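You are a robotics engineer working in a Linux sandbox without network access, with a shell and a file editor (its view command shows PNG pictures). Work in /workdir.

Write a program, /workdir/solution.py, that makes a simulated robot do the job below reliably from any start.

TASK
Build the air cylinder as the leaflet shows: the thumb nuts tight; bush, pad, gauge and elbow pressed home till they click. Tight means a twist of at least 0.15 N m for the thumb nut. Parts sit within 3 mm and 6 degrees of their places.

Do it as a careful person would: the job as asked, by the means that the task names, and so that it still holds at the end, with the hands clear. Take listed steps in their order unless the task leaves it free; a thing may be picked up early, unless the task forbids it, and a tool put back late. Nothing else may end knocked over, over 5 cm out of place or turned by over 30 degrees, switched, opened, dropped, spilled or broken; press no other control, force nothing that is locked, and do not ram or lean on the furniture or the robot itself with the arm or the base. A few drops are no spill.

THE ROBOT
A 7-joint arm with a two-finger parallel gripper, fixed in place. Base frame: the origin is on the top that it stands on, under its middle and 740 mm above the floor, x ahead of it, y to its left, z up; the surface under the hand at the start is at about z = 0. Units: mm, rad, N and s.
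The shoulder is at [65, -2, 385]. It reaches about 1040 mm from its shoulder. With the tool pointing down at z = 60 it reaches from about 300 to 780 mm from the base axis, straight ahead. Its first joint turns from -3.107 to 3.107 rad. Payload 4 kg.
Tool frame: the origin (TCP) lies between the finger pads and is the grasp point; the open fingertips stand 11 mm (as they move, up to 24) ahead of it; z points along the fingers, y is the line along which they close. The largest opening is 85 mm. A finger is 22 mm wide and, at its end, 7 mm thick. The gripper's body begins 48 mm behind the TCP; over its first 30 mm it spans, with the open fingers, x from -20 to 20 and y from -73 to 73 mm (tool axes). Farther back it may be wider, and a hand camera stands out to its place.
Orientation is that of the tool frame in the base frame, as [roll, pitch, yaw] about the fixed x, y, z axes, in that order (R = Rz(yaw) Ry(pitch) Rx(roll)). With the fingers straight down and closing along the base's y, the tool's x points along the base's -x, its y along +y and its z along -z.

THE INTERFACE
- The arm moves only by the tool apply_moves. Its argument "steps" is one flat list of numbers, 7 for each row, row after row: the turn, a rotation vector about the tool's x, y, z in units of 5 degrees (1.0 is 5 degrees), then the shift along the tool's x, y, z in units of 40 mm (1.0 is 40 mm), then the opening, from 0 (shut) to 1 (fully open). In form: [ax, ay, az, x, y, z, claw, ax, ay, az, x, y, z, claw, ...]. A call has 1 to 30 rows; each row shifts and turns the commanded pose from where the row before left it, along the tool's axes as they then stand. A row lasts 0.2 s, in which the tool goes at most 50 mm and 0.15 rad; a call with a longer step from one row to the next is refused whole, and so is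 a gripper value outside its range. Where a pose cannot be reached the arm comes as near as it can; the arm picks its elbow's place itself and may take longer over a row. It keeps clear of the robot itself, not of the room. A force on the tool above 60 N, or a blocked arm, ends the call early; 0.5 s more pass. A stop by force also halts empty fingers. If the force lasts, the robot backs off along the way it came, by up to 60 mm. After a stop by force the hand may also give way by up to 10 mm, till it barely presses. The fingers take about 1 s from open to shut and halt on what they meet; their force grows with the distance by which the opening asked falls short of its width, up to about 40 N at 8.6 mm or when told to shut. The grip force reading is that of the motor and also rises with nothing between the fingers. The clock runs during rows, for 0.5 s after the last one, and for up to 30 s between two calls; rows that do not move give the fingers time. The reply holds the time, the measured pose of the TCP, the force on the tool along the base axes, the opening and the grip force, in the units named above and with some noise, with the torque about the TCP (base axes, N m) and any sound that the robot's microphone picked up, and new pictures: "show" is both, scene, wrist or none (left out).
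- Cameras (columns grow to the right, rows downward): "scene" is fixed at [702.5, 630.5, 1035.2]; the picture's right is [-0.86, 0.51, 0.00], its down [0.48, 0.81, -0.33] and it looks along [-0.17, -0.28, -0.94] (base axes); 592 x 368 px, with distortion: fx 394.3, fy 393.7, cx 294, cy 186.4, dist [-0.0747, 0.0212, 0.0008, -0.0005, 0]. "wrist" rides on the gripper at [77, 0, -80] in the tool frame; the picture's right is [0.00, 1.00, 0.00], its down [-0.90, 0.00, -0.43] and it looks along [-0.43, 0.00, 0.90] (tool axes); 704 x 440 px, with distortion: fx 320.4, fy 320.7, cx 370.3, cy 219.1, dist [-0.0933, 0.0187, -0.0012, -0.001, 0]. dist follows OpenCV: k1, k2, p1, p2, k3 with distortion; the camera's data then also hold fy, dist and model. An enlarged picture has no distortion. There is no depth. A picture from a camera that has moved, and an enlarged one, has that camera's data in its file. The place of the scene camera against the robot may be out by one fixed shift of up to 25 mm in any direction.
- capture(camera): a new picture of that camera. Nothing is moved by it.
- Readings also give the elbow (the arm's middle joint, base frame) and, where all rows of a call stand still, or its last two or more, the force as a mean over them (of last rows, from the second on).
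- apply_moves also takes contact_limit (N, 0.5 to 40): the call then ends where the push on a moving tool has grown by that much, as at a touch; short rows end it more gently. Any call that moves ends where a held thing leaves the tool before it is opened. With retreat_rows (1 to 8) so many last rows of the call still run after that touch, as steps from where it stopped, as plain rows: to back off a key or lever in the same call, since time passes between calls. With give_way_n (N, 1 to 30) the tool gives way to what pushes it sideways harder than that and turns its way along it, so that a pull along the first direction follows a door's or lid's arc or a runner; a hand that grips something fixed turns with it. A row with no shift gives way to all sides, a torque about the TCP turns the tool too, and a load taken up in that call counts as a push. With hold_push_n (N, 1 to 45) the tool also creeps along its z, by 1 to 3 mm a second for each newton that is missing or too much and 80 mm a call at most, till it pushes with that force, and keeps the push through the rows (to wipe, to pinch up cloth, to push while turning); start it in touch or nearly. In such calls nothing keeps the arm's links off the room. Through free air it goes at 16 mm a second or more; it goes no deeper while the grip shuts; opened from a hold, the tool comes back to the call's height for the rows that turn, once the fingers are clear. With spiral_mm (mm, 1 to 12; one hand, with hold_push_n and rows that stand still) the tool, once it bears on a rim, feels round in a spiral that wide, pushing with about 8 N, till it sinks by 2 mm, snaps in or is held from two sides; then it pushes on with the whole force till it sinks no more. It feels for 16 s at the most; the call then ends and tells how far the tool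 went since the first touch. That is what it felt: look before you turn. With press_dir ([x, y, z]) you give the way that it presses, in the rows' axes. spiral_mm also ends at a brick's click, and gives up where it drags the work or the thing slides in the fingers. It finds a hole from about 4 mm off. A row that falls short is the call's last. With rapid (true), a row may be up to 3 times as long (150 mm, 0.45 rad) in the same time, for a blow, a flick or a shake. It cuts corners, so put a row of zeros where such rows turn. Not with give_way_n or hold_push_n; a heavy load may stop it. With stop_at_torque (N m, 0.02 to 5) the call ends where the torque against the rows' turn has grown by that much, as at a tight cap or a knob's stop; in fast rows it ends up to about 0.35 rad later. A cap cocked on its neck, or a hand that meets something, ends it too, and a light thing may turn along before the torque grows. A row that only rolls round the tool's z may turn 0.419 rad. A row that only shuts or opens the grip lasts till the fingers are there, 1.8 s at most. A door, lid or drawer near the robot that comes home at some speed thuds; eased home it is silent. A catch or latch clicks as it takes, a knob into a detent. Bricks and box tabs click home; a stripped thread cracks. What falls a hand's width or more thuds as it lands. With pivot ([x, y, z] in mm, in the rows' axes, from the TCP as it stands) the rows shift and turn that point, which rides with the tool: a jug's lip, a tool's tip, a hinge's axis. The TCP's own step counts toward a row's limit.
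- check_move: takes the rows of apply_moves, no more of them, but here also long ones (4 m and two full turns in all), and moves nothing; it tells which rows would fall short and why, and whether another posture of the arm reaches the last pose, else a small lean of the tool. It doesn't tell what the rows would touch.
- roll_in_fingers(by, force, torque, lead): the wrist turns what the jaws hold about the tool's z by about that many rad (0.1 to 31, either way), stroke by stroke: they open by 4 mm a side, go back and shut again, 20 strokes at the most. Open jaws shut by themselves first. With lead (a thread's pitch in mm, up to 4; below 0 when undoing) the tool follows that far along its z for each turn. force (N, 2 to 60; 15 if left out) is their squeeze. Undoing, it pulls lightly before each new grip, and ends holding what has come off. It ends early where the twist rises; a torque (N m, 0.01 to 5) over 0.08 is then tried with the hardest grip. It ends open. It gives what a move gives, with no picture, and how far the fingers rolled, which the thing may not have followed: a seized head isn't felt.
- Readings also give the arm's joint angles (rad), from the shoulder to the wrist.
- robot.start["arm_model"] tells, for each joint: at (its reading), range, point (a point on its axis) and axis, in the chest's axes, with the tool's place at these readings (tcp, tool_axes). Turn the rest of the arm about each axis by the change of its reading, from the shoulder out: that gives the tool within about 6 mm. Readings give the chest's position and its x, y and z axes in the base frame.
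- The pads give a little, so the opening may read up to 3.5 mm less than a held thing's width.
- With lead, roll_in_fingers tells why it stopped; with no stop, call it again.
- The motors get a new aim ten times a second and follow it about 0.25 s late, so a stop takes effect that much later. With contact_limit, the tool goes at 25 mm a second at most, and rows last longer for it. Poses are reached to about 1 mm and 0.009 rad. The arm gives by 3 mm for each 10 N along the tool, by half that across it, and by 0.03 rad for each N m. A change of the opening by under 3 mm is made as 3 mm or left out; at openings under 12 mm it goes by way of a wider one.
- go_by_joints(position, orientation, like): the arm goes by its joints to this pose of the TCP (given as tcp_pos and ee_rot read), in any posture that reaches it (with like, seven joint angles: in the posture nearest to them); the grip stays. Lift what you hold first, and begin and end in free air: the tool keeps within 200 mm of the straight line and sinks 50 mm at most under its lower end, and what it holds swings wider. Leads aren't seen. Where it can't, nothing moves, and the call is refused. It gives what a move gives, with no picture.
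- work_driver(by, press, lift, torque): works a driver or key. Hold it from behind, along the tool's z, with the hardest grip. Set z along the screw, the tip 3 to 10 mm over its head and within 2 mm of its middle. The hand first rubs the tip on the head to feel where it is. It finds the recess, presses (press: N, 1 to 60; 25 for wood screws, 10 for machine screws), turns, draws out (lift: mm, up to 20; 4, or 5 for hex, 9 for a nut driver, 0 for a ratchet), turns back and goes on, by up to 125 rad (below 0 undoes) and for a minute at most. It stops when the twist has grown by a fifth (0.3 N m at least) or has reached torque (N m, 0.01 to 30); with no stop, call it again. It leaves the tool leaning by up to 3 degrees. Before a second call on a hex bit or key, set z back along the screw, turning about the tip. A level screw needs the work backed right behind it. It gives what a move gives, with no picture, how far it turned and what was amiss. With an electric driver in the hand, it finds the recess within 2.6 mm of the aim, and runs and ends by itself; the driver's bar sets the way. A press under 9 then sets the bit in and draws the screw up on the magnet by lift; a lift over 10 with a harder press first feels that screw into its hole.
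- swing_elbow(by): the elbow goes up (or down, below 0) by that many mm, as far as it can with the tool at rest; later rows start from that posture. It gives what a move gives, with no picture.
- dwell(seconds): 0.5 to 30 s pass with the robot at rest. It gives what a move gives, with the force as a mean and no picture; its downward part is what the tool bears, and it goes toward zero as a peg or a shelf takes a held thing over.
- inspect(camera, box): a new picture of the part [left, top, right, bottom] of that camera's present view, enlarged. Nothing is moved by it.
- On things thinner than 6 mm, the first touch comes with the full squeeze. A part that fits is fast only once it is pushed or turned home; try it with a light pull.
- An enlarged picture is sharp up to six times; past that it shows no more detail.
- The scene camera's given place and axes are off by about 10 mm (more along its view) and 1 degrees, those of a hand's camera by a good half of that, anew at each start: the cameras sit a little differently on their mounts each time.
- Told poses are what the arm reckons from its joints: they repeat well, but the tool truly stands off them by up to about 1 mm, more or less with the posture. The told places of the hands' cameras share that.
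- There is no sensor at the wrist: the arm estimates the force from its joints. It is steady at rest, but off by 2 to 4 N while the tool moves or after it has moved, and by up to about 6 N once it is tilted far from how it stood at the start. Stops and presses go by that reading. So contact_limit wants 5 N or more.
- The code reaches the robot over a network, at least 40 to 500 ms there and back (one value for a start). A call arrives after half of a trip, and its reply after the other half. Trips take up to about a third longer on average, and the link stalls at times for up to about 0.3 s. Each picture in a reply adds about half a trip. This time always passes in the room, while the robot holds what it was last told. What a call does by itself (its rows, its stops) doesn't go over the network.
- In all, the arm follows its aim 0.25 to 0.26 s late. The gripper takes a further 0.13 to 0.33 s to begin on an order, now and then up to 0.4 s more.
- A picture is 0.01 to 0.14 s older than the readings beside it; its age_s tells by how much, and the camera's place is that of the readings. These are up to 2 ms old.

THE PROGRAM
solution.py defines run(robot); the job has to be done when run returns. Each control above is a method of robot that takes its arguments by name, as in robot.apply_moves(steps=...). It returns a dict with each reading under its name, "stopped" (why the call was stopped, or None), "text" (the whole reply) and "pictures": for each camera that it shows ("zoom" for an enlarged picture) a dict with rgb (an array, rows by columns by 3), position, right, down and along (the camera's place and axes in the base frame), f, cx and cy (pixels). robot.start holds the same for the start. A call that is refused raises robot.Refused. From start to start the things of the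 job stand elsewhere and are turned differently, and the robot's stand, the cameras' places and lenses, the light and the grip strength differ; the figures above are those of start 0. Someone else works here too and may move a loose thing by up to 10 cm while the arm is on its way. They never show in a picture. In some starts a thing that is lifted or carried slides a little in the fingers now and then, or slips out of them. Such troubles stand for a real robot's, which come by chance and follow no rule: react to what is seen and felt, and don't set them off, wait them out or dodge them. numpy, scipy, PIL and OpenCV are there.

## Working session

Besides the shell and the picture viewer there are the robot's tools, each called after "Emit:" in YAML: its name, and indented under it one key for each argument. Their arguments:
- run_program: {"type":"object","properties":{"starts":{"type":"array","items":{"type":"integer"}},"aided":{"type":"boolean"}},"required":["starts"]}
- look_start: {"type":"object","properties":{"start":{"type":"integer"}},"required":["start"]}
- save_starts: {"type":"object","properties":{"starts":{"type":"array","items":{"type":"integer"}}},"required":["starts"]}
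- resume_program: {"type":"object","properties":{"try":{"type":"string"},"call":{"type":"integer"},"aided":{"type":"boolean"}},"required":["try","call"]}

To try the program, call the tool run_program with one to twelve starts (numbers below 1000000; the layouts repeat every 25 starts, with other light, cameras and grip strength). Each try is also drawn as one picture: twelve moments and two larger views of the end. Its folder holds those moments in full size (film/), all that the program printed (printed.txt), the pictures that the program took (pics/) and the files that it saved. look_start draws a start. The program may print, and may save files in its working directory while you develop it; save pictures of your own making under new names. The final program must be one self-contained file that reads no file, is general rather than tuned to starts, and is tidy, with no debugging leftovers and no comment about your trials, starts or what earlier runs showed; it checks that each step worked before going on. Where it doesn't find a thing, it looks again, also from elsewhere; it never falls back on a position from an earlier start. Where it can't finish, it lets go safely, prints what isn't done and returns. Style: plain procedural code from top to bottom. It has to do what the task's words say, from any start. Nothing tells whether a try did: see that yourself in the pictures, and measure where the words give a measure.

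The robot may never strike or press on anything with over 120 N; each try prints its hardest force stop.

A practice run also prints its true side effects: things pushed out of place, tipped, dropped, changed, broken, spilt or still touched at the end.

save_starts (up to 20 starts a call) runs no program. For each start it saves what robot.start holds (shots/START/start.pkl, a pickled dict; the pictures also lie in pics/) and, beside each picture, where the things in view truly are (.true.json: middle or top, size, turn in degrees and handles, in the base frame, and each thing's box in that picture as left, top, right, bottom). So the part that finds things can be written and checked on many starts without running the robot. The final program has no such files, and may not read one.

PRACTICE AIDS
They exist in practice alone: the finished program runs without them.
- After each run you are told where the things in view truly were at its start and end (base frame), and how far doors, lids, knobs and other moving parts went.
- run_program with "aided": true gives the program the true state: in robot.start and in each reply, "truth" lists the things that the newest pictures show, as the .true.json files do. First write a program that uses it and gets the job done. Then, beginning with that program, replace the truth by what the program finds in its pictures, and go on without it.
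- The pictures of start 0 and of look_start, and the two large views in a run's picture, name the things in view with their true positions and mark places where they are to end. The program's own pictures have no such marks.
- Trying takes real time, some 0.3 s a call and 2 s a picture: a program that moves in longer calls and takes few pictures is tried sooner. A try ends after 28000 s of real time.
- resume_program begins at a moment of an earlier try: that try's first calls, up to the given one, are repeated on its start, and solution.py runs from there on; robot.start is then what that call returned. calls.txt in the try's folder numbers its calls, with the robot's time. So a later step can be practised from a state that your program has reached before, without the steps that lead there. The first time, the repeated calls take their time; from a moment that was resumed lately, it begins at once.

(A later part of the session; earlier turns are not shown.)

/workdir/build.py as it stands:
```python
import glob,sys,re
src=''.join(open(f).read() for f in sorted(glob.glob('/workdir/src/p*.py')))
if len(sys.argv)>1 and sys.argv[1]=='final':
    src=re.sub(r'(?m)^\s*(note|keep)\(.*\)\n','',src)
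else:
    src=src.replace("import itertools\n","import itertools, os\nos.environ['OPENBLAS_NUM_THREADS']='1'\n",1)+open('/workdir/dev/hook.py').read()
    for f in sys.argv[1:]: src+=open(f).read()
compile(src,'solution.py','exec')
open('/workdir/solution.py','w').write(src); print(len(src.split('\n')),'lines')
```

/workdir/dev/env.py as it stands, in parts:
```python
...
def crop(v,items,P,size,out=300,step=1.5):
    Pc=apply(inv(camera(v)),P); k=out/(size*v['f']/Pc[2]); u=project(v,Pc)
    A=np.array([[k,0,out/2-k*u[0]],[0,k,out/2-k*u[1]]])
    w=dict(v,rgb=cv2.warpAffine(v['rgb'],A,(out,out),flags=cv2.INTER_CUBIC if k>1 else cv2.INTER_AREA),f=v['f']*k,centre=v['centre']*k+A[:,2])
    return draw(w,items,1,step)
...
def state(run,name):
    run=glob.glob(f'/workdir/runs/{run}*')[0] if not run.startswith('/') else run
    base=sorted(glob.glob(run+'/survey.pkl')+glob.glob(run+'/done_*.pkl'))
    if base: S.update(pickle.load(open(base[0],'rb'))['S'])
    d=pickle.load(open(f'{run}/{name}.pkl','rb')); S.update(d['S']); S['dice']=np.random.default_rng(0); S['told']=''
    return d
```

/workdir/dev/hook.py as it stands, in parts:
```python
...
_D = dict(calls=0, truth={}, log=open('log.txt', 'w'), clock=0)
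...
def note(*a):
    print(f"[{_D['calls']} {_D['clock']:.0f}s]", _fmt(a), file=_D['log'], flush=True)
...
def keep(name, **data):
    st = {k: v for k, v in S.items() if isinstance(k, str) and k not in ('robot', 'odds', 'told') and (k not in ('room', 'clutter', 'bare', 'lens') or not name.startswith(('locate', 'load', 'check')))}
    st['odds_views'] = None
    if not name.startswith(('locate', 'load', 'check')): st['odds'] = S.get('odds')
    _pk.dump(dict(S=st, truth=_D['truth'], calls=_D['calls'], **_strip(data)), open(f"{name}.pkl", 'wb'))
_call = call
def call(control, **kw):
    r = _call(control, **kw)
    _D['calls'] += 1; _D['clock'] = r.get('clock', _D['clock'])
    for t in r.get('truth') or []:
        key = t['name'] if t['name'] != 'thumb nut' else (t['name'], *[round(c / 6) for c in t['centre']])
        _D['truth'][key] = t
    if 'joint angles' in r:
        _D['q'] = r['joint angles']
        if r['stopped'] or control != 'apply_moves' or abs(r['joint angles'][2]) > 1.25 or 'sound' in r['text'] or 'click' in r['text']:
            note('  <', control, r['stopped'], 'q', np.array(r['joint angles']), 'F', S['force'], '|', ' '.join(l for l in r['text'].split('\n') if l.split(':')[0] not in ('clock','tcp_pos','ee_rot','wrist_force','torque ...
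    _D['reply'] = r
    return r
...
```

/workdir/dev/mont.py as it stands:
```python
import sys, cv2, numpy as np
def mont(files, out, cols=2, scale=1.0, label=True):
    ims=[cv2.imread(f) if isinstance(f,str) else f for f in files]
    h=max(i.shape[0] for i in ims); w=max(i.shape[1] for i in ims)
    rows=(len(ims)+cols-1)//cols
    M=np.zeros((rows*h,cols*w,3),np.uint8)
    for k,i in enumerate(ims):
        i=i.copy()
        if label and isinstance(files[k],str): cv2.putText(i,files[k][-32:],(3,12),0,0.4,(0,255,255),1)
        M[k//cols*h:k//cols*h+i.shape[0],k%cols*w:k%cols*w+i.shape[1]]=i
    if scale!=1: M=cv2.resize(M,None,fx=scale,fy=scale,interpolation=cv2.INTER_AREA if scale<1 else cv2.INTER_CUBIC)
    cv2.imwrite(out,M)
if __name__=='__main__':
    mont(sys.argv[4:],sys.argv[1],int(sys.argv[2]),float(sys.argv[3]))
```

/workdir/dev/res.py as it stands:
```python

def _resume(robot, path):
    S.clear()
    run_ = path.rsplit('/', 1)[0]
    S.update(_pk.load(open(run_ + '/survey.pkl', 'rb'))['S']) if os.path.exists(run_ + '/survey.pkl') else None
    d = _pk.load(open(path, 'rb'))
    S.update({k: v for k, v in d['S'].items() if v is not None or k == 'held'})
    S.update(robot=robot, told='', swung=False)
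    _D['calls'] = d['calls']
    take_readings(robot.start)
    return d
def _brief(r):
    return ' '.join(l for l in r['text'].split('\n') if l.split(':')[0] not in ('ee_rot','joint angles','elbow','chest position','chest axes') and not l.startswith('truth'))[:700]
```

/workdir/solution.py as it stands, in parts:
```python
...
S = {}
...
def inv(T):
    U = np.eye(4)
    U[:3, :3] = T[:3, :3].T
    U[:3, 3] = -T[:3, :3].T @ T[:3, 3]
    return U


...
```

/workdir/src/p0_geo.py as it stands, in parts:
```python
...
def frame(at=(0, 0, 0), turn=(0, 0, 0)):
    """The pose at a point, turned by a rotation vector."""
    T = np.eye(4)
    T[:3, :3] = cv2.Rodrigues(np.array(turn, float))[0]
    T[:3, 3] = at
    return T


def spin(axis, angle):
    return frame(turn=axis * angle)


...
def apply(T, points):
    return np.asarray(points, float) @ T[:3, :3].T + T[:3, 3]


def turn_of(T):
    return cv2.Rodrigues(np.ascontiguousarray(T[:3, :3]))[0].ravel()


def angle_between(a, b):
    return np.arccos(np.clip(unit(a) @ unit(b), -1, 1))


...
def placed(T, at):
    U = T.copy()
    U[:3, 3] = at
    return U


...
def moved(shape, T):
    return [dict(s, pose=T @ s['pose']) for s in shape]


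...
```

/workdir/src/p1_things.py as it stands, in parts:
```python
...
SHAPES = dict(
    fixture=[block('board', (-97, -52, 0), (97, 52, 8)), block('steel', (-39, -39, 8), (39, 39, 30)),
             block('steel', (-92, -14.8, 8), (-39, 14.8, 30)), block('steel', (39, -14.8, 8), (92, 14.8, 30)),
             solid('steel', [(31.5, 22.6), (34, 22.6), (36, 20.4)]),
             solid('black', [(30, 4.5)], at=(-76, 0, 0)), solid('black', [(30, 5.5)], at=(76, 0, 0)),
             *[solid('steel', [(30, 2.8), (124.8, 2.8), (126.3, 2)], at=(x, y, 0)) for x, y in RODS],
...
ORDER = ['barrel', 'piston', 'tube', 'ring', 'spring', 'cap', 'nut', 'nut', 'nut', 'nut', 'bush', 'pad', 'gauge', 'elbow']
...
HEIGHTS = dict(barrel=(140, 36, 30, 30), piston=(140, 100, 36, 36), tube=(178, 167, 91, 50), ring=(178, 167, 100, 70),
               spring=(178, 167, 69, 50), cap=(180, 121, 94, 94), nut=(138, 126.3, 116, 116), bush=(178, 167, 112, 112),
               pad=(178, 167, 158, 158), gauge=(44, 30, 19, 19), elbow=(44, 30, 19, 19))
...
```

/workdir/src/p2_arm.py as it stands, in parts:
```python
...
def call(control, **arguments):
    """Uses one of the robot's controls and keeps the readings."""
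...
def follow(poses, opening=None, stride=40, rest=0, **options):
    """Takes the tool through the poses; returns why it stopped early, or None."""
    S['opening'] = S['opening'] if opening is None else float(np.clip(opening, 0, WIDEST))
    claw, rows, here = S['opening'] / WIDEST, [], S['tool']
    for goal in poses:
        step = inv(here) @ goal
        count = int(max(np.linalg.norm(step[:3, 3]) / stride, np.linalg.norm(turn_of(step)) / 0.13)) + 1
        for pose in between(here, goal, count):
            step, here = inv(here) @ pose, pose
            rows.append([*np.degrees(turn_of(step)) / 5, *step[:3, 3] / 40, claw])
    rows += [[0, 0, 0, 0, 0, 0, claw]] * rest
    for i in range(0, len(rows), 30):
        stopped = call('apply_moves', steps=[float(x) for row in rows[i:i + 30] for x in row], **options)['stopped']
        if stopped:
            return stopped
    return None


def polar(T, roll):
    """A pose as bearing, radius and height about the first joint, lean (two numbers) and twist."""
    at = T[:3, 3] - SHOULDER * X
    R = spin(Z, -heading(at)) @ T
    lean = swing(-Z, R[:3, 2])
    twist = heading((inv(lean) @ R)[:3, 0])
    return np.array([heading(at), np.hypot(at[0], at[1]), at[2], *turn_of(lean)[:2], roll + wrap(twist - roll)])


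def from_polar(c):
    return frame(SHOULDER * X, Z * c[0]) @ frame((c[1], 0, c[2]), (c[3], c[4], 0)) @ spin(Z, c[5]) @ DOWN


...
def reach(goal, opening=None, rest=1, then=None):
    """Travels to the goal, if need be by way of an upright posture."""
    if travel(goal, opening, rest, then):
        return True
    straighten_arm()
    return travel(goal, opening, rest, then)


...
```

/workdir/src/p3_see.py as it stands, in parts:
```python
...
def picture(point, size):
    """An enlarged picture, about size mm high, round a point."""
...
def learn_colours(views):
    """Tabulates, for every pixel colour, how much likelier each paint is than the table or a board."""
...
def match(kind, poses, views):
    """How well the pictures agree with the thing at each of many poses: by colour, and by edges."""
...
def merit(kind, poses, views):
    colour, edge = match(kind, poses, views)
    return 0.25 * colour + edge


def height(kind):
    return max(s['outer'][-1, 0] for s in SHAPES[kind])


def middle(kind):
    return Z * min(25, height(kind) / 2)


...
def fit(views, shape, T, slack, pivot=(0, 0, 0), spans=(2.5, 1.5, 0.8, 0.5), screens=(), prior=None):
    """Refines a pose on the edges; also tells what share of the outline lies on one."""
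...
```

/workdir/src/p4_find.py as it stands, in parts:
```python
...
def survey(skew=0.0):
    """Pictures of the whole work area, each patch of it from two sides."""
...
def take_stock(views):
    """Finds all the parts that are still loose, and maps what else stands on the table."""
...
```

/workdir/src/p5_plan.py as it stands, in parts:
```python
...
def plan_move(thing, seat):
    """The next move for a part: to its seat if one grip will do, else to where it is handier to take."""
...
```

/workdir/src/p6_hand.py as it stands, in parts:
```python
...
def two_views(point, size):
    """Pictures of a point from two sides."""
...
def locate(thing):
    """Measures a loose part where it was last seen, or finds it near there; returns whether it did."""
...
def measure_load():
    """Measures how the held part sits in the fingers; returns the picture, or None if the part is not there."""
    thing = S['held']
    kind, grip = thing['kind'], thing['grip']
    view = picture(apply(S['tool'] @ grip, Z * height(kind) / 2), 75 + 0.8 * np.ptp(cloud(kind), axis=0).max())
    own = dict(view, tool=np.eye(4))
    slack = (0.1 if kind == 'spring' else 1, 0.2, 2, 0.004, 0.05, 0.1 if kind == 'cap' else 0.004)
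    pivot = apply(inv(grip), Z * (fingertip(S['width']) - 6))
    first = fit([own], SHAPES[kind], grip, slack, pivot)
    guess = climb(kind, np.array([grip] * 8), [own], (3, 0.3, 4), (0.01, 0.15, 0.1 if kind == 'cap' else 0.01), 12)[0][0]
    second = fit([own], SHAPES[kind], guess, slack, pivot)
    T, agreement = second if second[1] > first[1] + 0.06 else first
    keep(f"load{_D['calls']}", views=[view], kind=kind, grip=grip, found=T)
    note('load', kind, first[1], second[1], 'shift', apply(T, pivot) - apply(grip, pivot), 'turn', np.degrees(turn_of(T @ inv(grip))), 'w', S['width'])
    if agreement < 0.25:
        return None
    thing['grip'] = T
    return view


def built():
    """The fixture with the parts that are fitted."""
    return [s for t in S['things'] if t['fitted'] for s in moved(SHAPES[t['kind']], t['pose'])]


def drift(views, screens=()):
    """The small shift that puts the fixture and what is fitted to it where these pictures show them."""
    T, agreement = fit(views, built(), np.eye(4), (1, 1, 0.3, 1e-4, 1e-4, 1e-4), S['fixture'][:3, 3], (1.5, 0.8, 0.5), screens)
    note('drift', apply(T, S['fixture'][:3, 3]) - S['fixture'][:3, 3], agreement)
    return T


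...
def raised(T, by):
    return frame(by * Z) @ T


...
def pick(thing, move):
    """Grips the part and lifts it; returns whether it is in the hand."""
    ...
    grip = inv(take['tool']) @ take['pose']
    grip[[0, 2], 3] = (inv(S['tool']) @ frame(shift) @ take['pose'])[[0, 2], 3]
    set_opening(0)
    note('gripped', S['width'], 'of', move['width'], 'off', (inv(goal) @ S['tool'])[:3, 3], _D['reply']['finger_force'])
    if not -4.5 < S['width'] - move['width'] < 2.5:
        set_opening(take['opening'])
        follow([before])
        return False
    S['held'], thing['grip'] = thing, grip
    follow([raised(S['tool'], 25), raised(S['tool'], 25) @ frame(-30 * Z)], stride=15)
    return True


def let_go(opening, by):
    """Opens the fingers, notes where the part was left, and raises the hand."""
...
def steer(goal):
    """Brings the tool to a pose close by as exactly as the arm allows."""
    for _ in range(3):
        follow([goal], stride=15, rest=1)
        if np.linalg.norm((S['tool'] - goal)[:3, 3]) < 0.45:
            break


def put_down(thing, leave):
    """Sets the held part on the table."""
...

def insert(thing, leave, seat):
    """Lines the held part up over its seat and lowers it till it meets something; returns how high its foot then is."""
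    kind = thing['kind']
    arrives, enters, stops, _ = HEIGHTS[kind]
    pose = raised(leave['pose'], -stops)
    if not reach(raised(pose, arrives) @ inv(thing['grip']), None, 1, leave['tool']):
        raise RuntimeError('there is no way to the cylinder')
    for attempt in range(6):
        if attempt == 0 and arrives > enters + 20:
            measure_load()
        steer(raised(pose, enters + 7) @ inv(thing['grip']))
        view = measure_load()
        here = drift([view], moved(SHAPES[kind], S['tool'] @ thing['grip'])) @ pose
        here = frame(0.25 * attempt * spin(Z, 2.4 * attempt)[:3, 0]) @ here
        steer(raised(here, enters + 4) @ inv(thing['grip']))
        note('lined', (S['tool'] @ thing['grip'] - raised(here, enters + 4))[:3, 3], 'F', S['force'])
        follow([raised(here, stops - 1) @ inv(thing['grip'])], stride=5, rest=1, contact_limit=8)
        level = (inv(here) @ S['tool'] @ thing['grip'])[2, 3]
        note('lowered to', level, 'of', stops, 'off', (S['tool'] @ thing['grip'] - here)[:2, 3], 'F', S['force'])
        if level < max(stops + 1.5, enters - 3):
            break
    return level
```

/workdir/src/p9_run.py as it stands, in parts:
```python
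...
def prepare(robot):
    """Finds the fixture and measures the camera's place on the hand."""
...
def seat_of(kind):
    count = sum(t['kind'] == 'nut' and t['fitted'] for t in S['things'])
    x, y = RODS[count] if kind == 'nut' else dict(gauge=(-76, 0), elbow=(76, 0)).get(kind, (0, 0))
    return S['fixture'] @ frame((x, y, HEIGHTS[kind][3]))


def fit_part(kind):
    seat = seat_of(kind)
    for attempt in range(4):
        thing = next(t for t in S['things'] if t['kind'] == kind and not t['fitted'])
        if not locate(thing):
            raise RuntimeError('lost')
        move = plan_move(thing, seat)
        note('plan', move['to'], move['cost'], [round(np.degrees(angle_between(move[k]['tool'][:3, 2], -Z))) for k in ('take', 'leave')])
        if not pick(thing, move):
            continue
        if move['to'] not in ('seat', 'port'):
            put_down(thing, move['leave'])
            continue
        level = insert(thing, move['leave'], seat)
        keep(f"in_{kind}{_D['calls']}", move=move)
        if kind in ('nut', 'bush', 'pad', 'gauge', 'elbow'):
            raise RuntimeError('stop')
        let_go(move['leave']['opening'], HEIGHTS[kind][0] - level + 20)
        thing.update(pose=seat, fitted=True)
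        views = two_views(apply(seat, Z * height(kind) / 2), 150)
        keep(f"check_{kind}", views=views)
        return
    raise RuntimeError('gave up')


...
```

```bash
cd /workdir && cut -c1-600 runs/024_start4/log.txt; tail -12 runs/024_start4/calls.txt; ls runs/024_start4/pics
```

```text
[226 0s] [390.6 245.1 215.3] [ 0.3  0.5 -0.5  1.9  0.3  0.8 -0.4] [0.1 0.2 1.8] []
[227 479s]   < roll_in_fingers the jaws are shut, and hold nothing q [ 0.3  0.5 -0.5  1.9  0.3  0.8 -0.4] F [0.1 0.3 1.9] | mean force: [0.03, 0.28, 1.82] fingers rolled: 0.0 strokes: 0 stopped: the jaws are shut, and hold nothing
[227 479s] clock: 479.0 tcp_pos: [390.8, 245.2, 215.5] wrist_force: [0.1, 0.3, 1.9] mean force: [0.03, 0.28, 1.82] torque: [-0.12, -0.09, 0.07] grip_width: 0.0 finger_force: 34.9 fingers rolled: 0.0 strokes: 0 stopped: the jaws are shut, and hold nothing
[227 479s] ['stopped', 'text', 'clock', 'tcp_pos', 'ee_rot', 'wrist_force', 'mean force', 'torque', 'grip_width', 'finger_force', 'joint angles', 'elbow', 'chest position', 'chest axes', 'fingers rolled', 'strokes', 'truth', 'pictures']
[228 479s] []
[229 482s]   < roll_in_fingers the jaws are shut, and hold nothing q [ 0.3  0.5 -0.5  1.9  0.3  0.8 -0.4] F [0.1 0.3 1.9] | mean force: [0.03, 0.3, 1.82] fingers rolled: 0.0 strokes: 0 stopped: the jaws are shut, and hold nothing
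[229 482s] clock: 481.5 tcp_pos: [390.8, 245.2, 215.5] wrist_force: [0.1, 0.3, 1.9] mean force: [0.03, 0.3, 1.82] torque: [-0.09, -0.1, 0.05] grip_width: 0.0 finger_force: 35.3 fingers rolled: 0.0 strokes: 0 stopped: the jaws are shut, and hold nothing
[229 482s] ['stopped', 'text', 'clock', 'tcp_pos', 'ee_rot', 'wrist_force', 'mean force', 'torque', 'grip_width', 'finger_force', 'joint angles', 'elbow', 'chest position', 'chest axes', 'fingers rolled', 'strokes', 'truth', 'pictures']
[230 482s] []
[231 484s]   < roll_in_fingers the jaws are shut, and hold nothing q [ 0.3  0.5 -0.5  1.9  0.3  0.8 -0.4] F [0.2 0.1 1.8] | mean force: [0.04, 0.31, 1.81] fingers rolled: 0.0 strokes: 0 stopped: the jaws are shut, and hold nothing
[231 484s] clock: 484.2 tcp_pos: [390.8, 245.2, 215.5] wrist_force: [0.2, 0.1, 1.8] mean force: [0.04, 0.31, 1.81] torque: [-0.08, -0.09, 0.06] grip_width: 0.0 finger_force: 35.1 fingers rolled: 0.0 strokes: 0 stopped: the jaws are shut, and hold nothing
[231 484s] ['stopped', 'text', 'clock', 'tcp_pos', 'ee_rot', 'wrist_force', 'mean force', 'torque', 'grip_width', 'finger_force', 'joint angles', 'elbow', 'chest position', 'chest axes', 'fingers rolled', 'strokes', 'truth', 'pictures']
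[232 484s] []
[233 487s]   < roll_in_fingers the jaws are shut, and hold nothing q [ 0.3  0.5 -0.5  1.9  0.3  0.8 -0.4] F [0.  0.4 1.9] | mean force: [0.05, 0.31, 1.81] fingers rolled: 0.0 strokes: 0 stopped: the jaws are shut, and hold nothing
[233 487s] clock: 486.8 tcp_pos: [390.8, 245.2, 215.5] wrist_force: [0.0, 0.4, 1.9] mean force: [0.05, 0.31, 1.81] torque: [-0.11, -0.1, 0.04] grip_width: 0.0 finger_force: 34.8 fingers rolled: 0.0 strokes: 0 stopped: the jaws are shut, and hold nothing
[233 487s] ['stopped', 'text', 'clock', 'tcp_pos', 'ee_rot', 'wrist_force', 'mean force', 'torque', 'grip_width', 'finger_force', 'joint angles', 'elbow', 'chest position', 'chest axes', 'fingers rolled', 'strokes', 'truth', 'pictures']
[234 487s] []
[234 487s] end real 15.35 cpu 0.66
223 473.8 s apply_moves
224 474.9 s apply_moves
225 476.5 s apply_moves
226 476.7 s capture
227 479.0 s roll_in_fingers
228 479.2 s capture
229 481.5 s roll_in_fingers
230 481.7 s capture
231 484.2 s roll_in_fingers
232 484.4 s capture
233 486.8 s roll_in_fingers
234 487.1 s capture
265_wrist.json
265_wrist.png
267_wrist.json
267_wrist.png
269_wrist.json
269_wrist.png
271_wrist.json
271_wrist.png
274_wrist.json
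274_wrist.png
```

View /workdir/runs/024_start4/film.png

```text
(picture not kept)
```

```bash
cd /workdir && ls *.png dev/*.png 2>/dev/null | head; ls runs | tr '\n' ' '; ls runs/001_start0/pics runs/002*/pics | head -40 | grep png | tr '\n' ' '
```

```text
dev/a.png
dev/m1.png
002_start1 004_start1 005_start1 006_start1 007_start1 008_start1 008_start16 008_start23 008_start4 009_start1 010_start1 011_start1 012_start1 013_start1 014_start1 015_start0 015_start3 015_start7 016_start0 016_start3 017_start23 018_start0 018_start1 018_start10 018_start11 018_start12 018_start2 018_start4 018_start5 018_start6 018_start7 018_start8 018_start9 019_start13 019_start14 019_start15 019_start16 019_start17 019_start18 019_start19 019_start20 019_start21 019_start22 019_start23 019_start24 020_start0 020_start4 021_start0 021_start4 022_start0 023_start4 024_start4 000_scene.png 000_wrist.png ls: cannot access 'runs/001_start0/pics': No such file or directory
```

```bash
cd /workdir && for r in 002_start1 004_start1 005_start1 006_start1 007_start1; do echo $r $(ls runs/$r/pics | grep png | tr '\n' ' ' | cut -c1-300); done; python3 dev/mont.py /tmp/m.png 5 0.4 $(ls runs/002_start1/pics/*.png runs/004_start1/pics/*.png | head -25)
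```

```text
002_start1 000_scene.png 000_wrist.png
004_start1 000_scene.png 000_wrist.png 001_zoom.png 002_zoom.png 003_zoom.png 004_zoom.png 005_zoom.png 006_zoom.png 007_zoom.png 008_zoom.png
005_start1 000_scene.png 000_wrist.png 002_scene.png 002_wrist.png 003_zoom.png 004_zoom.png 005_zoom.png 006_zoom.png 007_zoom.png 008_zoom.png 009_zoom.png 011_zoom.png 012_zoom.png
006_start1 000_scene.png 000_wrist.png 002_wrist.png 004_zoom.png 005_zoom.png 006_zoom.png 009_wrist.png 010_wrist.png 012_zoom.png 013_zoom.png 014_zoom.png 015_zoom.png 016_wrist.png 018_zoom.png
007_start1 000_scene.png 000_wrist.png 043_wrist.png 044_wrist.png 046_wrist.png
```

View /tmp/m.png

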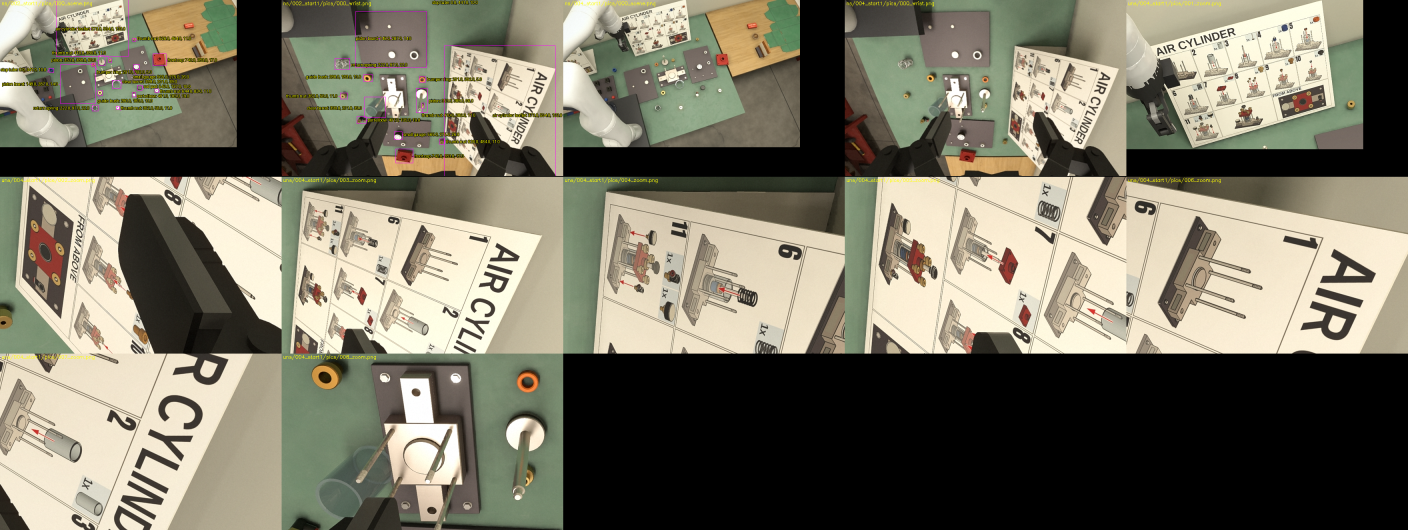

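```bash
cd /workdir && python3 dev/mont.py /tmp/m.png 3 0.62 runs/005_start1/pics/00[3-9]_zoom.png runs/005_start1/pics/01[12]_zoom.png
```

```text
(no output)
```

View /tmp/m.png

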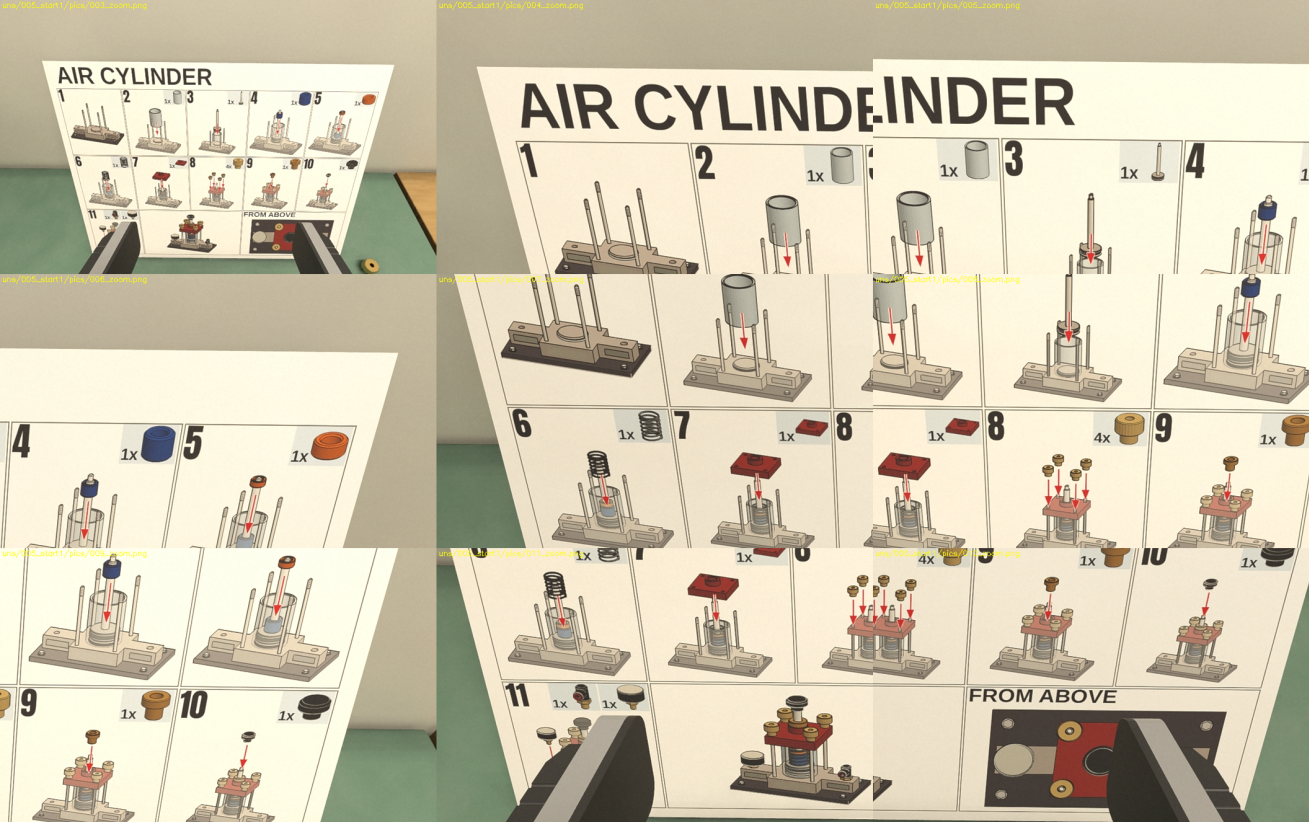

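```bash
cd /workdir
cat > dev/j4.py <<'E'
exec(open('/workdir/dev/env.py').read())
run=sys.argv[1]; ims=[]
kinds=['barrel','piston','tube','ring','spring','cap']
for i,kind in enumerate(kinds):
  for src in ([kind]+([kinds[i-1]] if i else [])):
    d=state(run,'check_'+src); views=d['views']; seat=seat_of(kind)
    S['things']=[t for t in S['things'] if t['kind']!=kind]
    out=[]
    for v in views:
        T,a=fit([v],SHAPES[kind],seat,(.5,.5,3,.01,.01,.01),middle(kind),screens=built())
        c,e=match(kind,T[None],[v]); out.append(f"dz {(T-seat)[2,3]:5.1f} a {a:.2f} c {c[0]:5.2f} e {e[0]:5.2f}")
        if src==kind: ims.append(crop(v,[(SHAPES[kind],T)],apply(seat,Z*height(kind)/2),130,330,3.0))
    print(kind,'in',src,' | '.join(out))
mont(ims,'/tmp/m.png',4)
E
python3 dev/j4.py 021_start4
```

```text
barrel in barrel dz  -0.1 a 0.80 c  0.57 e  0.34 | dz   0.1 a 0.64 c  0.69 e  0.30
piston in piston dz  -3.1 a 0.73 c  0.42 e  0.30 | dz  -4.8 a 0.77 c  0.54 e  0.43
piston in barrel dz   5.6 a 0.27 c  0.60 e  0.12 | dz   1.8 a 0.33 c  0.31 e  0.11
tube in tube dz  -0.6 a 0.58 c -0.86 e  0.09 | dz  -0.7 a 0.82 c  0.21 e  0.33
tube in piston dz  -0.1 a 0.21 c -1.35 e -0.01 | dz   1.4 a 0.19 c -1.35 e -0.05
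ring in ring dz   0.4 a 0.62 c -0.51 e  0.25 | dz   1.2 a 0.77 c  0.48 e  0.34
ring in tube dz   0.2 a 0.27 c -1.36 e  0.02 | dz  -3.1 a 0.52 c -1.36 e  0.22
spring in spring dz  -1.9 a 0.71 c  0.18 e  0.22 | dz  -6.0 a 0.79 c -0.19 e  0.22
spring in ring dz   0.4 a 0.28 c -0.49 e  0.08 | dz  -2.3 a 0.30 c -0.35 e  0.12
cap in cap dz  -0.6 a 0.89 c  1.40 e  0.41 | dz  -0.1 a 0.88 c  1.40 e  0.38
cap in spring dz   0.7 a 0.27 c -1.29 e -0.10 | dz  -0.9 a 0.28 c -1.27 e -0.04
```

View /tmp/m.png

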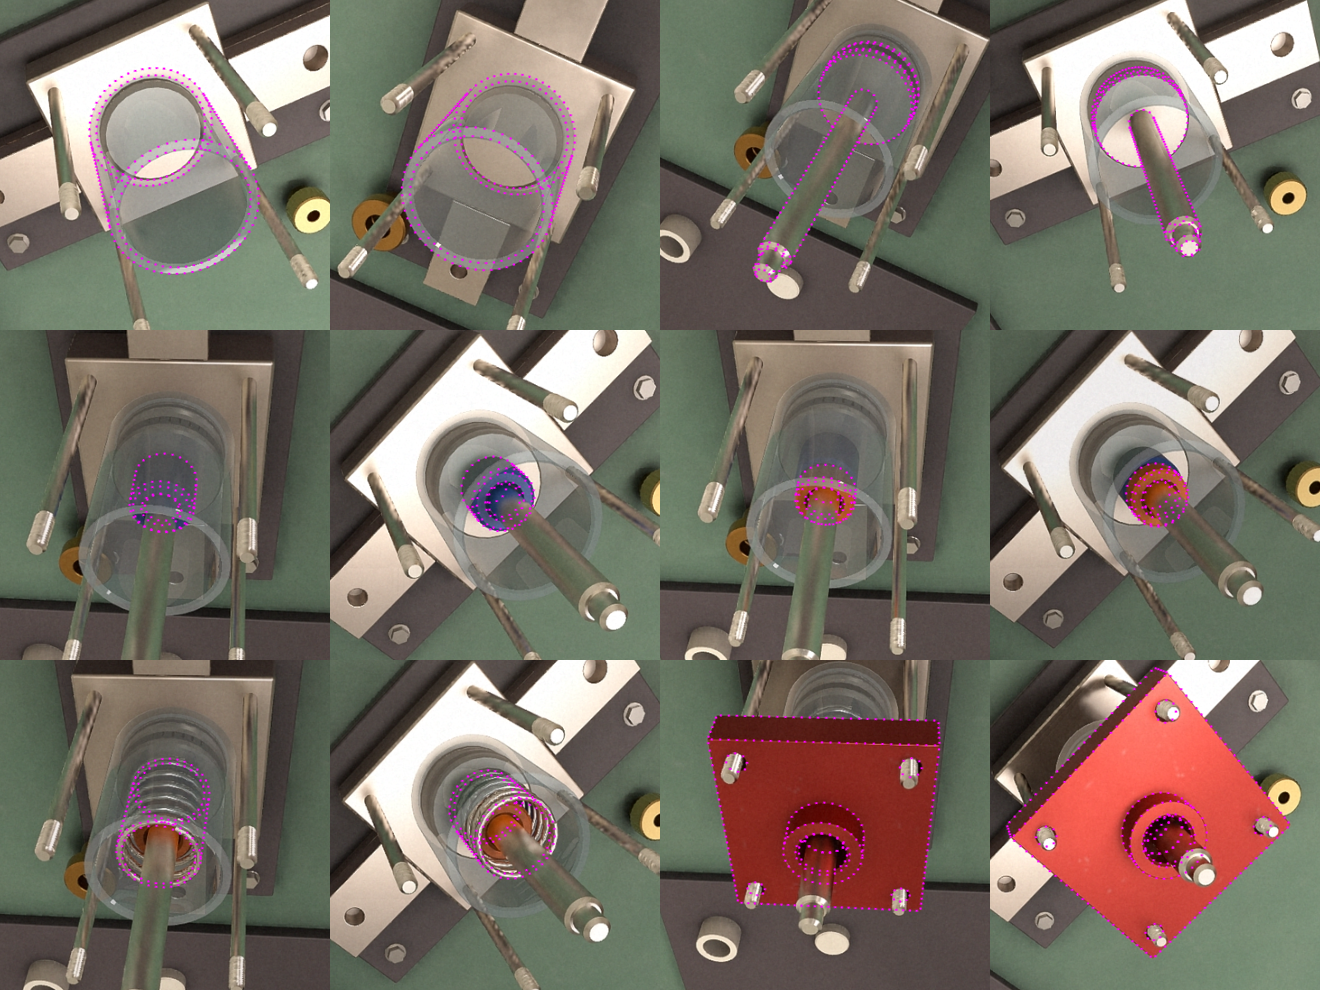

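```bash
cd /workdir && python3 - <<'E'
p='src/p2_arm.py'; s=open(p).read()
s=s.replace("""        stopped = call('apply_moves', steps=[float(x) for row in rows[i:i + 30] for x in row], **options)['stopped']
        if stopped:
            return stopped
    return None
""","""        stopped = call('apply_moves', steps=[float(x) for row in rows[i:i + 30] for x in row], **options)['stopped']
        if stopped and S['held'] and not options:
            call('dwell', seconds=1)
        if S['held'] and S['width'] < S['held']['width'] - 4:
            lose_load()
        if stopped:
            return stopped
    return None


def lose_load():
    \"\"\"Notes that the held part has fallen, and opens the fingers.\"\"\"
    thing, S['held'] = S['held'], None
    T = S['tool'] @ thing['grip']
    thing['pose'] = placed(T, T[:3, 3] * (1, 1, 0))
    follow([], thing['width'], rest=1)
    raise RuntimeError(f"the {thing['kind']} slipped out of the fingers")
""")
open(p,'w').write(s)

p='src/p6_hand.py'; s=open(p).read()
s=s.replace("""    S['held'], thing['grip'] = thing, grip
""","""    S['held'], thing['grip'], thing['width'] = thing, grip, S['width']
""")
a=s.index("def insert(")
s=s[:a]+'''# ---------------------------------------------------------------- fitting and fastening

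def insert(thing, leave):
    """Lines the held part up over its seat and lowers it till it meets something; returns the seat as it then sees it."""
    kind = thing['kind']
    arrives, enters, stops, _ = HEIGHTS[kind]
    pose = raised(leave['pose'], -stops)
    if not reach(raised(pose, arrives) @ inv(thing['grip']), None, 1, leave['tool']):
        raise RuntimeError('there is no way to the cylinder')
    if arrives > enters + 20:
        measure_load()
    for attempt in range(7):
        steer(raised(pose, enters + 7) @ inv(thing['grip']))
        view = measure_load()
        here = drift([view], moved(SHAPES[kind], S['tool'] @ thing['grip'])) @ pose
        here = frame(0.3 * attempt * spin(Z, 2.4 * attempt)[:3, 0]) @ here
        steer(raised(here, enters + 4) @ inv(thing['grip']))
        note('lined', (S['tool'] @ thing['grip'] - raised(here, enters + 4))[:3, 3], 'F', S['force'])
        follow([raised(here, stops - 1) @ inv(thing['grip'])], stride=4, rest=1, contact_limit=8)
        note('lowered to', level(here), 'of', stops, 'off', (S['tool'] @ thing['grip'] - here)[:2, 3], 'F', S['force'])
        if level(here) < dict(nut=127.5, bush=122, pad=165, gauge=28, elbow=28).get(kind, stops + 1.7):
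            return here
    raise RuntimeError(f'the {kind} does not go in')


def level(base):
    """How high the held part's foot is over a pose."""
    return (inv(base) @ S['tool'] @ S['held']['grip'])[2, 3]


def screw_down(base):
    """Runs the held nut down its rod and tightens it; returns whether it came tight on the cap."""
    for _ in range(6):
        reply = call('roll_in_fingers', by=31, force=20, torque=0.25, lead=1.0)
        note('rolled', level(base), _brief(reply), _high(call('capture', camera='wrist')))
        if reply['stopped']:
            break
    return True


def press_home(base):
    """Presses the held part straight down; returns whether it clicked."""
    S['told'] = ''
    down = S['tool'][:3, :3].T @ -Z
    follow([], rest=12, hold_push_n=34, press_dir=down.tolist())
    note('pressed', level(base), _brief(_D['reply']))
    return 'click' in S['told']


def in_place(kind, seat):
    """Whether pictures show the part in its seat."""
    views = two_views(apply(seat, Z * height(kind) / 2), 110 + height(kind) / 2)
    if not views:
        return False
    T, agreement = fit(views, SHAPES[kind], seat, (1, 1, 2, 0.02, 0.02, 0.05), middle(kind), screens=built())
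    score, off = agreement + merit(kind, T[None], views)[0], inv(seat) @ T
    keep(f"check_{kind}{_D['calls']}", views=views, kind=kind, seat=seat)
    note('check', kind, len(views), score, off[:3, 3], np.degrees(turn_of(off)))
    return score > 0.6 and abs(off[2, 3]) < 3


'''
s=s.replace("""    \"\"\"Measures how the held part sits in the fingers; returns the picture, or None if the part is not there.\"\"\"""","""    \"\"\"Measures how the held part sits in the fingers; returns the picture.\"\"\"""")
s=s.replace("""    if agreement < 0.25:
        return None
    thing['grip'] = T
""","""    if agreement > 0.35:
        thing['grip'] = T
""")
open(p,'w').write(s)

p='src/p9_run.py'; s=open(p).read()
a=s.index("def fit_part(")
s=s[:a]+'''def loose(kind):
    return [t for t in S['things'] if t['kind'] == kind and not t['fitted']]


def fit_part(kind):
    seat = seat_of(kind)
    for attempt in range(6):
        thing = loose(kind)[0]
        if not locate(thing):
            raise RuntimeError('lost')
        move = plan_move(thing, seat)
        note('plan', move['to'], move['cost'], [round(np.degrees(angle_between(move[k]['tool'][:3, 2], -Z))) for k in ('take', 'leave')])
        if not pick(thing, move):
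            continue
        if move['to'] not in ('seat', 'port'):
            put_down(thing, move['leave'])
            continue
        base = insert(thing, move['leave'])
        keep(f"in_{kind}{_D['calls']}", move=move)
        if kind == 'nut':
            screw_down(base)
        elif kind in ('bush', 'pad', 'gauge', 'elbow') and move['to'] == 'seat':
            press_home(base)
        let_go(move['leave']['opening'], HEIGHTS[kind][0] - level(base) + 20)
        if move['to'] == 'port':
            continue
        in_place(kind, seat)
        thing.update(pose=seat, fitted=True)
        return
    raise RuntimeError('gave up')


def run(robot):
    prepare(robot)
    views = survey()
    learn_colours(views)
    take_stock(views)
    S['table'] = 0
    keep('survey', views=views)
    for kind in ORDER:
        fit_part(kind)
        keep(f"done_{kind}{_D['calls']}")
'''
open(p,'w').write(s)
p='dev/hook.py'; s=open(p).read()
s=s.replace("_call = call\n","""def _brief(r):
    return ' '.join(l for l in r['text'].split('\\n') if l.split(':')[0] not in ('clock','ee_rot','joint angles','elbow','chest position','chest axes','wrist_force',"joints allow a turn about the tool's z of") and not l.startswith('truth'))[:700]
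def _high(r):
    return [(t['centre'],t['tilt'],t['yaw']) for t in r.get('truth') or [] if t['name']=='thumb nut' and t['centre'][2]>100]
_call = call
""")
s=s.replace("if r['stopped'] or control != 'apply_moves' or abs(r['joint angles'][2]) > 1.25 or 'sound' in r['text'] or 'click' in r['text']:","if (r['stopped'] and 'as much as was asked' not in r['stopped']) or control == 'go_by_joints' or 'sound' in r['text'] or 'click' in r['text'] or 'short' in r['text']:")
open(p,'w').write(s)
E
python3 - <<'E'
p='/workdir/dev/res.py'; s=open(p).read(); open(p,'w').write(s[:s.index('def _brief')])
E
python3 build.py
```

```text
1585 lines
```

Emit:
run_program:
  starts: [4,9]
  aided: true

```text
start 4: the program ran to its end; ended at 360 s after 163 calls; force stops 0; side effects: none; picture: runs/025_start4/film.png
truly, at the start (base frame, mm): clear barrel middle [407.0, 53.0, 35.0], turned -34.0 degrees; piston middle [256.0, 206.0, 75.0], turned 138.0 degrees; stop tube middle [218.0, 455.0, 10.0], turned -1.0 degrees; bumper ring middle [150.0, 448.0, 5.0], turned -165.0 degrees; return spring middle [439.0, 432.0, 22.0], turned -142.0 degrees; front cap middle [601.0, 12.0, 17.0], turned 80.0 degrees; thumb nut middle [481.0, 192.0, 11.0], turned 140.0 degrees; thumb nut middle [677.0, 280.0, 20.0], turned 70.0 degrees; thumb nut middle [517.0, 385.0, 11.0], turned -130.0 degrees; thumb nut middle [557.0, 106.0, 11.0], turned 106.0 degrees; guide bush middle [351.0, 322.0, 21.0], turned -37.0 degrees; rod pad middle [572.0, 433.0, 10.0], turned -156.0 degrees; small gauge middle [744.0, 343.0, 17.0], turned -63.0 degrees; port elbow middle [704.0, 213.0, 18.0], turned 68.0 degrees; piston board middle [198.0, 287.0, 14.0], turned 0.0 degrees; air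 cylinder leaflet middle [409.0, 589.0, 133.0], turned -1.0 degrees
truly, at the end (base frame, mm): clear barrel middle [420.0, 276.0, 65.0], turned 40.0 degrees; piston middle [421.0, 276.0, 102.0], turned 143.0 degrees; stop tube middle [421.0, 276.0, 60.0], turned 147.0 degrees; bumper ring middle [218.0, 436.0, 5.0], turned -71.0 degrees; return spring middle [439.0, 432.0, 22.0], turned -142.0 degrees; front cap middle [601.0, 12.0, 17.0], turned 80.0 degrees; thumb nut middle [481.0, 192.0, 11.0], turned 140.0 degrees; thumb nut middle [677.0, 280.0, 20.0], turned 70.0 degrees; thumb nut middle [517.0, 385.0, 11.0], turned -130.0 degrees; thumb nut middle [557.0, 106.0, 11.0], turned 106.0 degrees; guide bush middle [351.0, 322.0, 21.0], turned -37.0 degrees; rod pad middle [572.0, 433.0, 10.0], turned -156.0 degrees; small gauge middle [744.0, 343.0, 17.0], turned -63.0 degrees; port elbow middle [704.0, 213.0, 18.0], turned 68.0 degrees; piston board middle [198.0, 287.0, 14.0], turned 0.0 degrees; air cylinder leaflet middle [409.0, 589.0, 133.0], turned -1.0 degrees
"the {thing['kind']} slipped out of the fingers")
RuntimeError: the ring slipped out of the fingers

start 9: the program ran to its end; ended at 1491 s after 403 calls; force stops 0; side effects: ac gauge is still touched; picture: runs/025_start9/film.png
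truly, at the start (base frame, mm): clear barrel middle [606.0, -7.0, 35.0], turned 53.0 degrees; piston middle [474.0, 74.0, 66.0], turned -21.0 degrees; stop tube middle [300.0, 20.0, 19.0], turned -98.0 degrees; bumper ring middle [510.0, -287.0, 5.0], turned 177.0 degrees; return spring middle [439.0, -194.0, 22.0], turned -1.0 degrees; front cap middle [912.0, -233.0, 18.0], turned -12.0 degrees; thumb nut middle [716.0, -511.0, 11.0], turned -30.0 degrees; thumb nut middle [465.0, -245.0, 11.0], turned -159.0 degrees; thumb nut middle [607.0, -93.0, 11.0], turned -16.0 degrees; thumb nut middle [649.0, -220.0, 19.0], turned 117.0 degrees; guide bush middle [330.0, 66.0, 22.0], turned -21.0 degrees; rod pad middle [673.0, -288.0, 19.0], turned -138.0 degrees; small gauge middle [688.0, -172.0, 17.0], turned -163.0 degrees; port elbow middle [573.0, -444.0, 19.0], turned -143.0 degrees; piston board middle [332.0, -55.0, 14.0], turned -33.0 degrees
truly, at the end (base frame, mm): clear barrel middle [563.0, -172.0, 65.0], turned 128.0 degrees; piston middle [563.0, -172.0, 102.0], turned -49.0 degrees; stop tube middle [563.0, -172.0, 60.0], turned -119.0 degrees; bumper ring middle [563.0, -172.0, 75.0], turned 160.0 degrees; return spring middle [563.0, -171.0, 72.0], turned 13.0 degrees; front cap middle [563.0, -172.0, 111.0], turned 45.0 degrees; thumb nut middle [564.0, -216.0, 127.0], turned -90.0 degrees; thumb nut middle [607.0, -172.0, 128.0], turned -148.0 degrees; thumb nut middle [520.0, -172.0, 126.0], turned 100.0 degrees; thumb nut middle [564.0, -128.0, 127.0], turned -141.0 degrees; guide bush middle [563.0, -172.0, 126.0], turned -86.0 degrees; rod pad middle [563.0, -172.0, 168.0], turned -122.0 degrees; small gauge middle [692.0, -179.0, 71.0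], turned -163.0 degrees; port elbow middle [573.0, -444.0, 19.0], turned -143.0 degrees; nut board middle [745.0, -303.0, 11.0], turned -45.0 degrees; air cylinder leaflet middle [787.0, 45.0, 133.0], turned -46.0 degrees
raise RuntimeError('there is no way to the cylinder')
RuntimeError: there is no way to the cylinder
```

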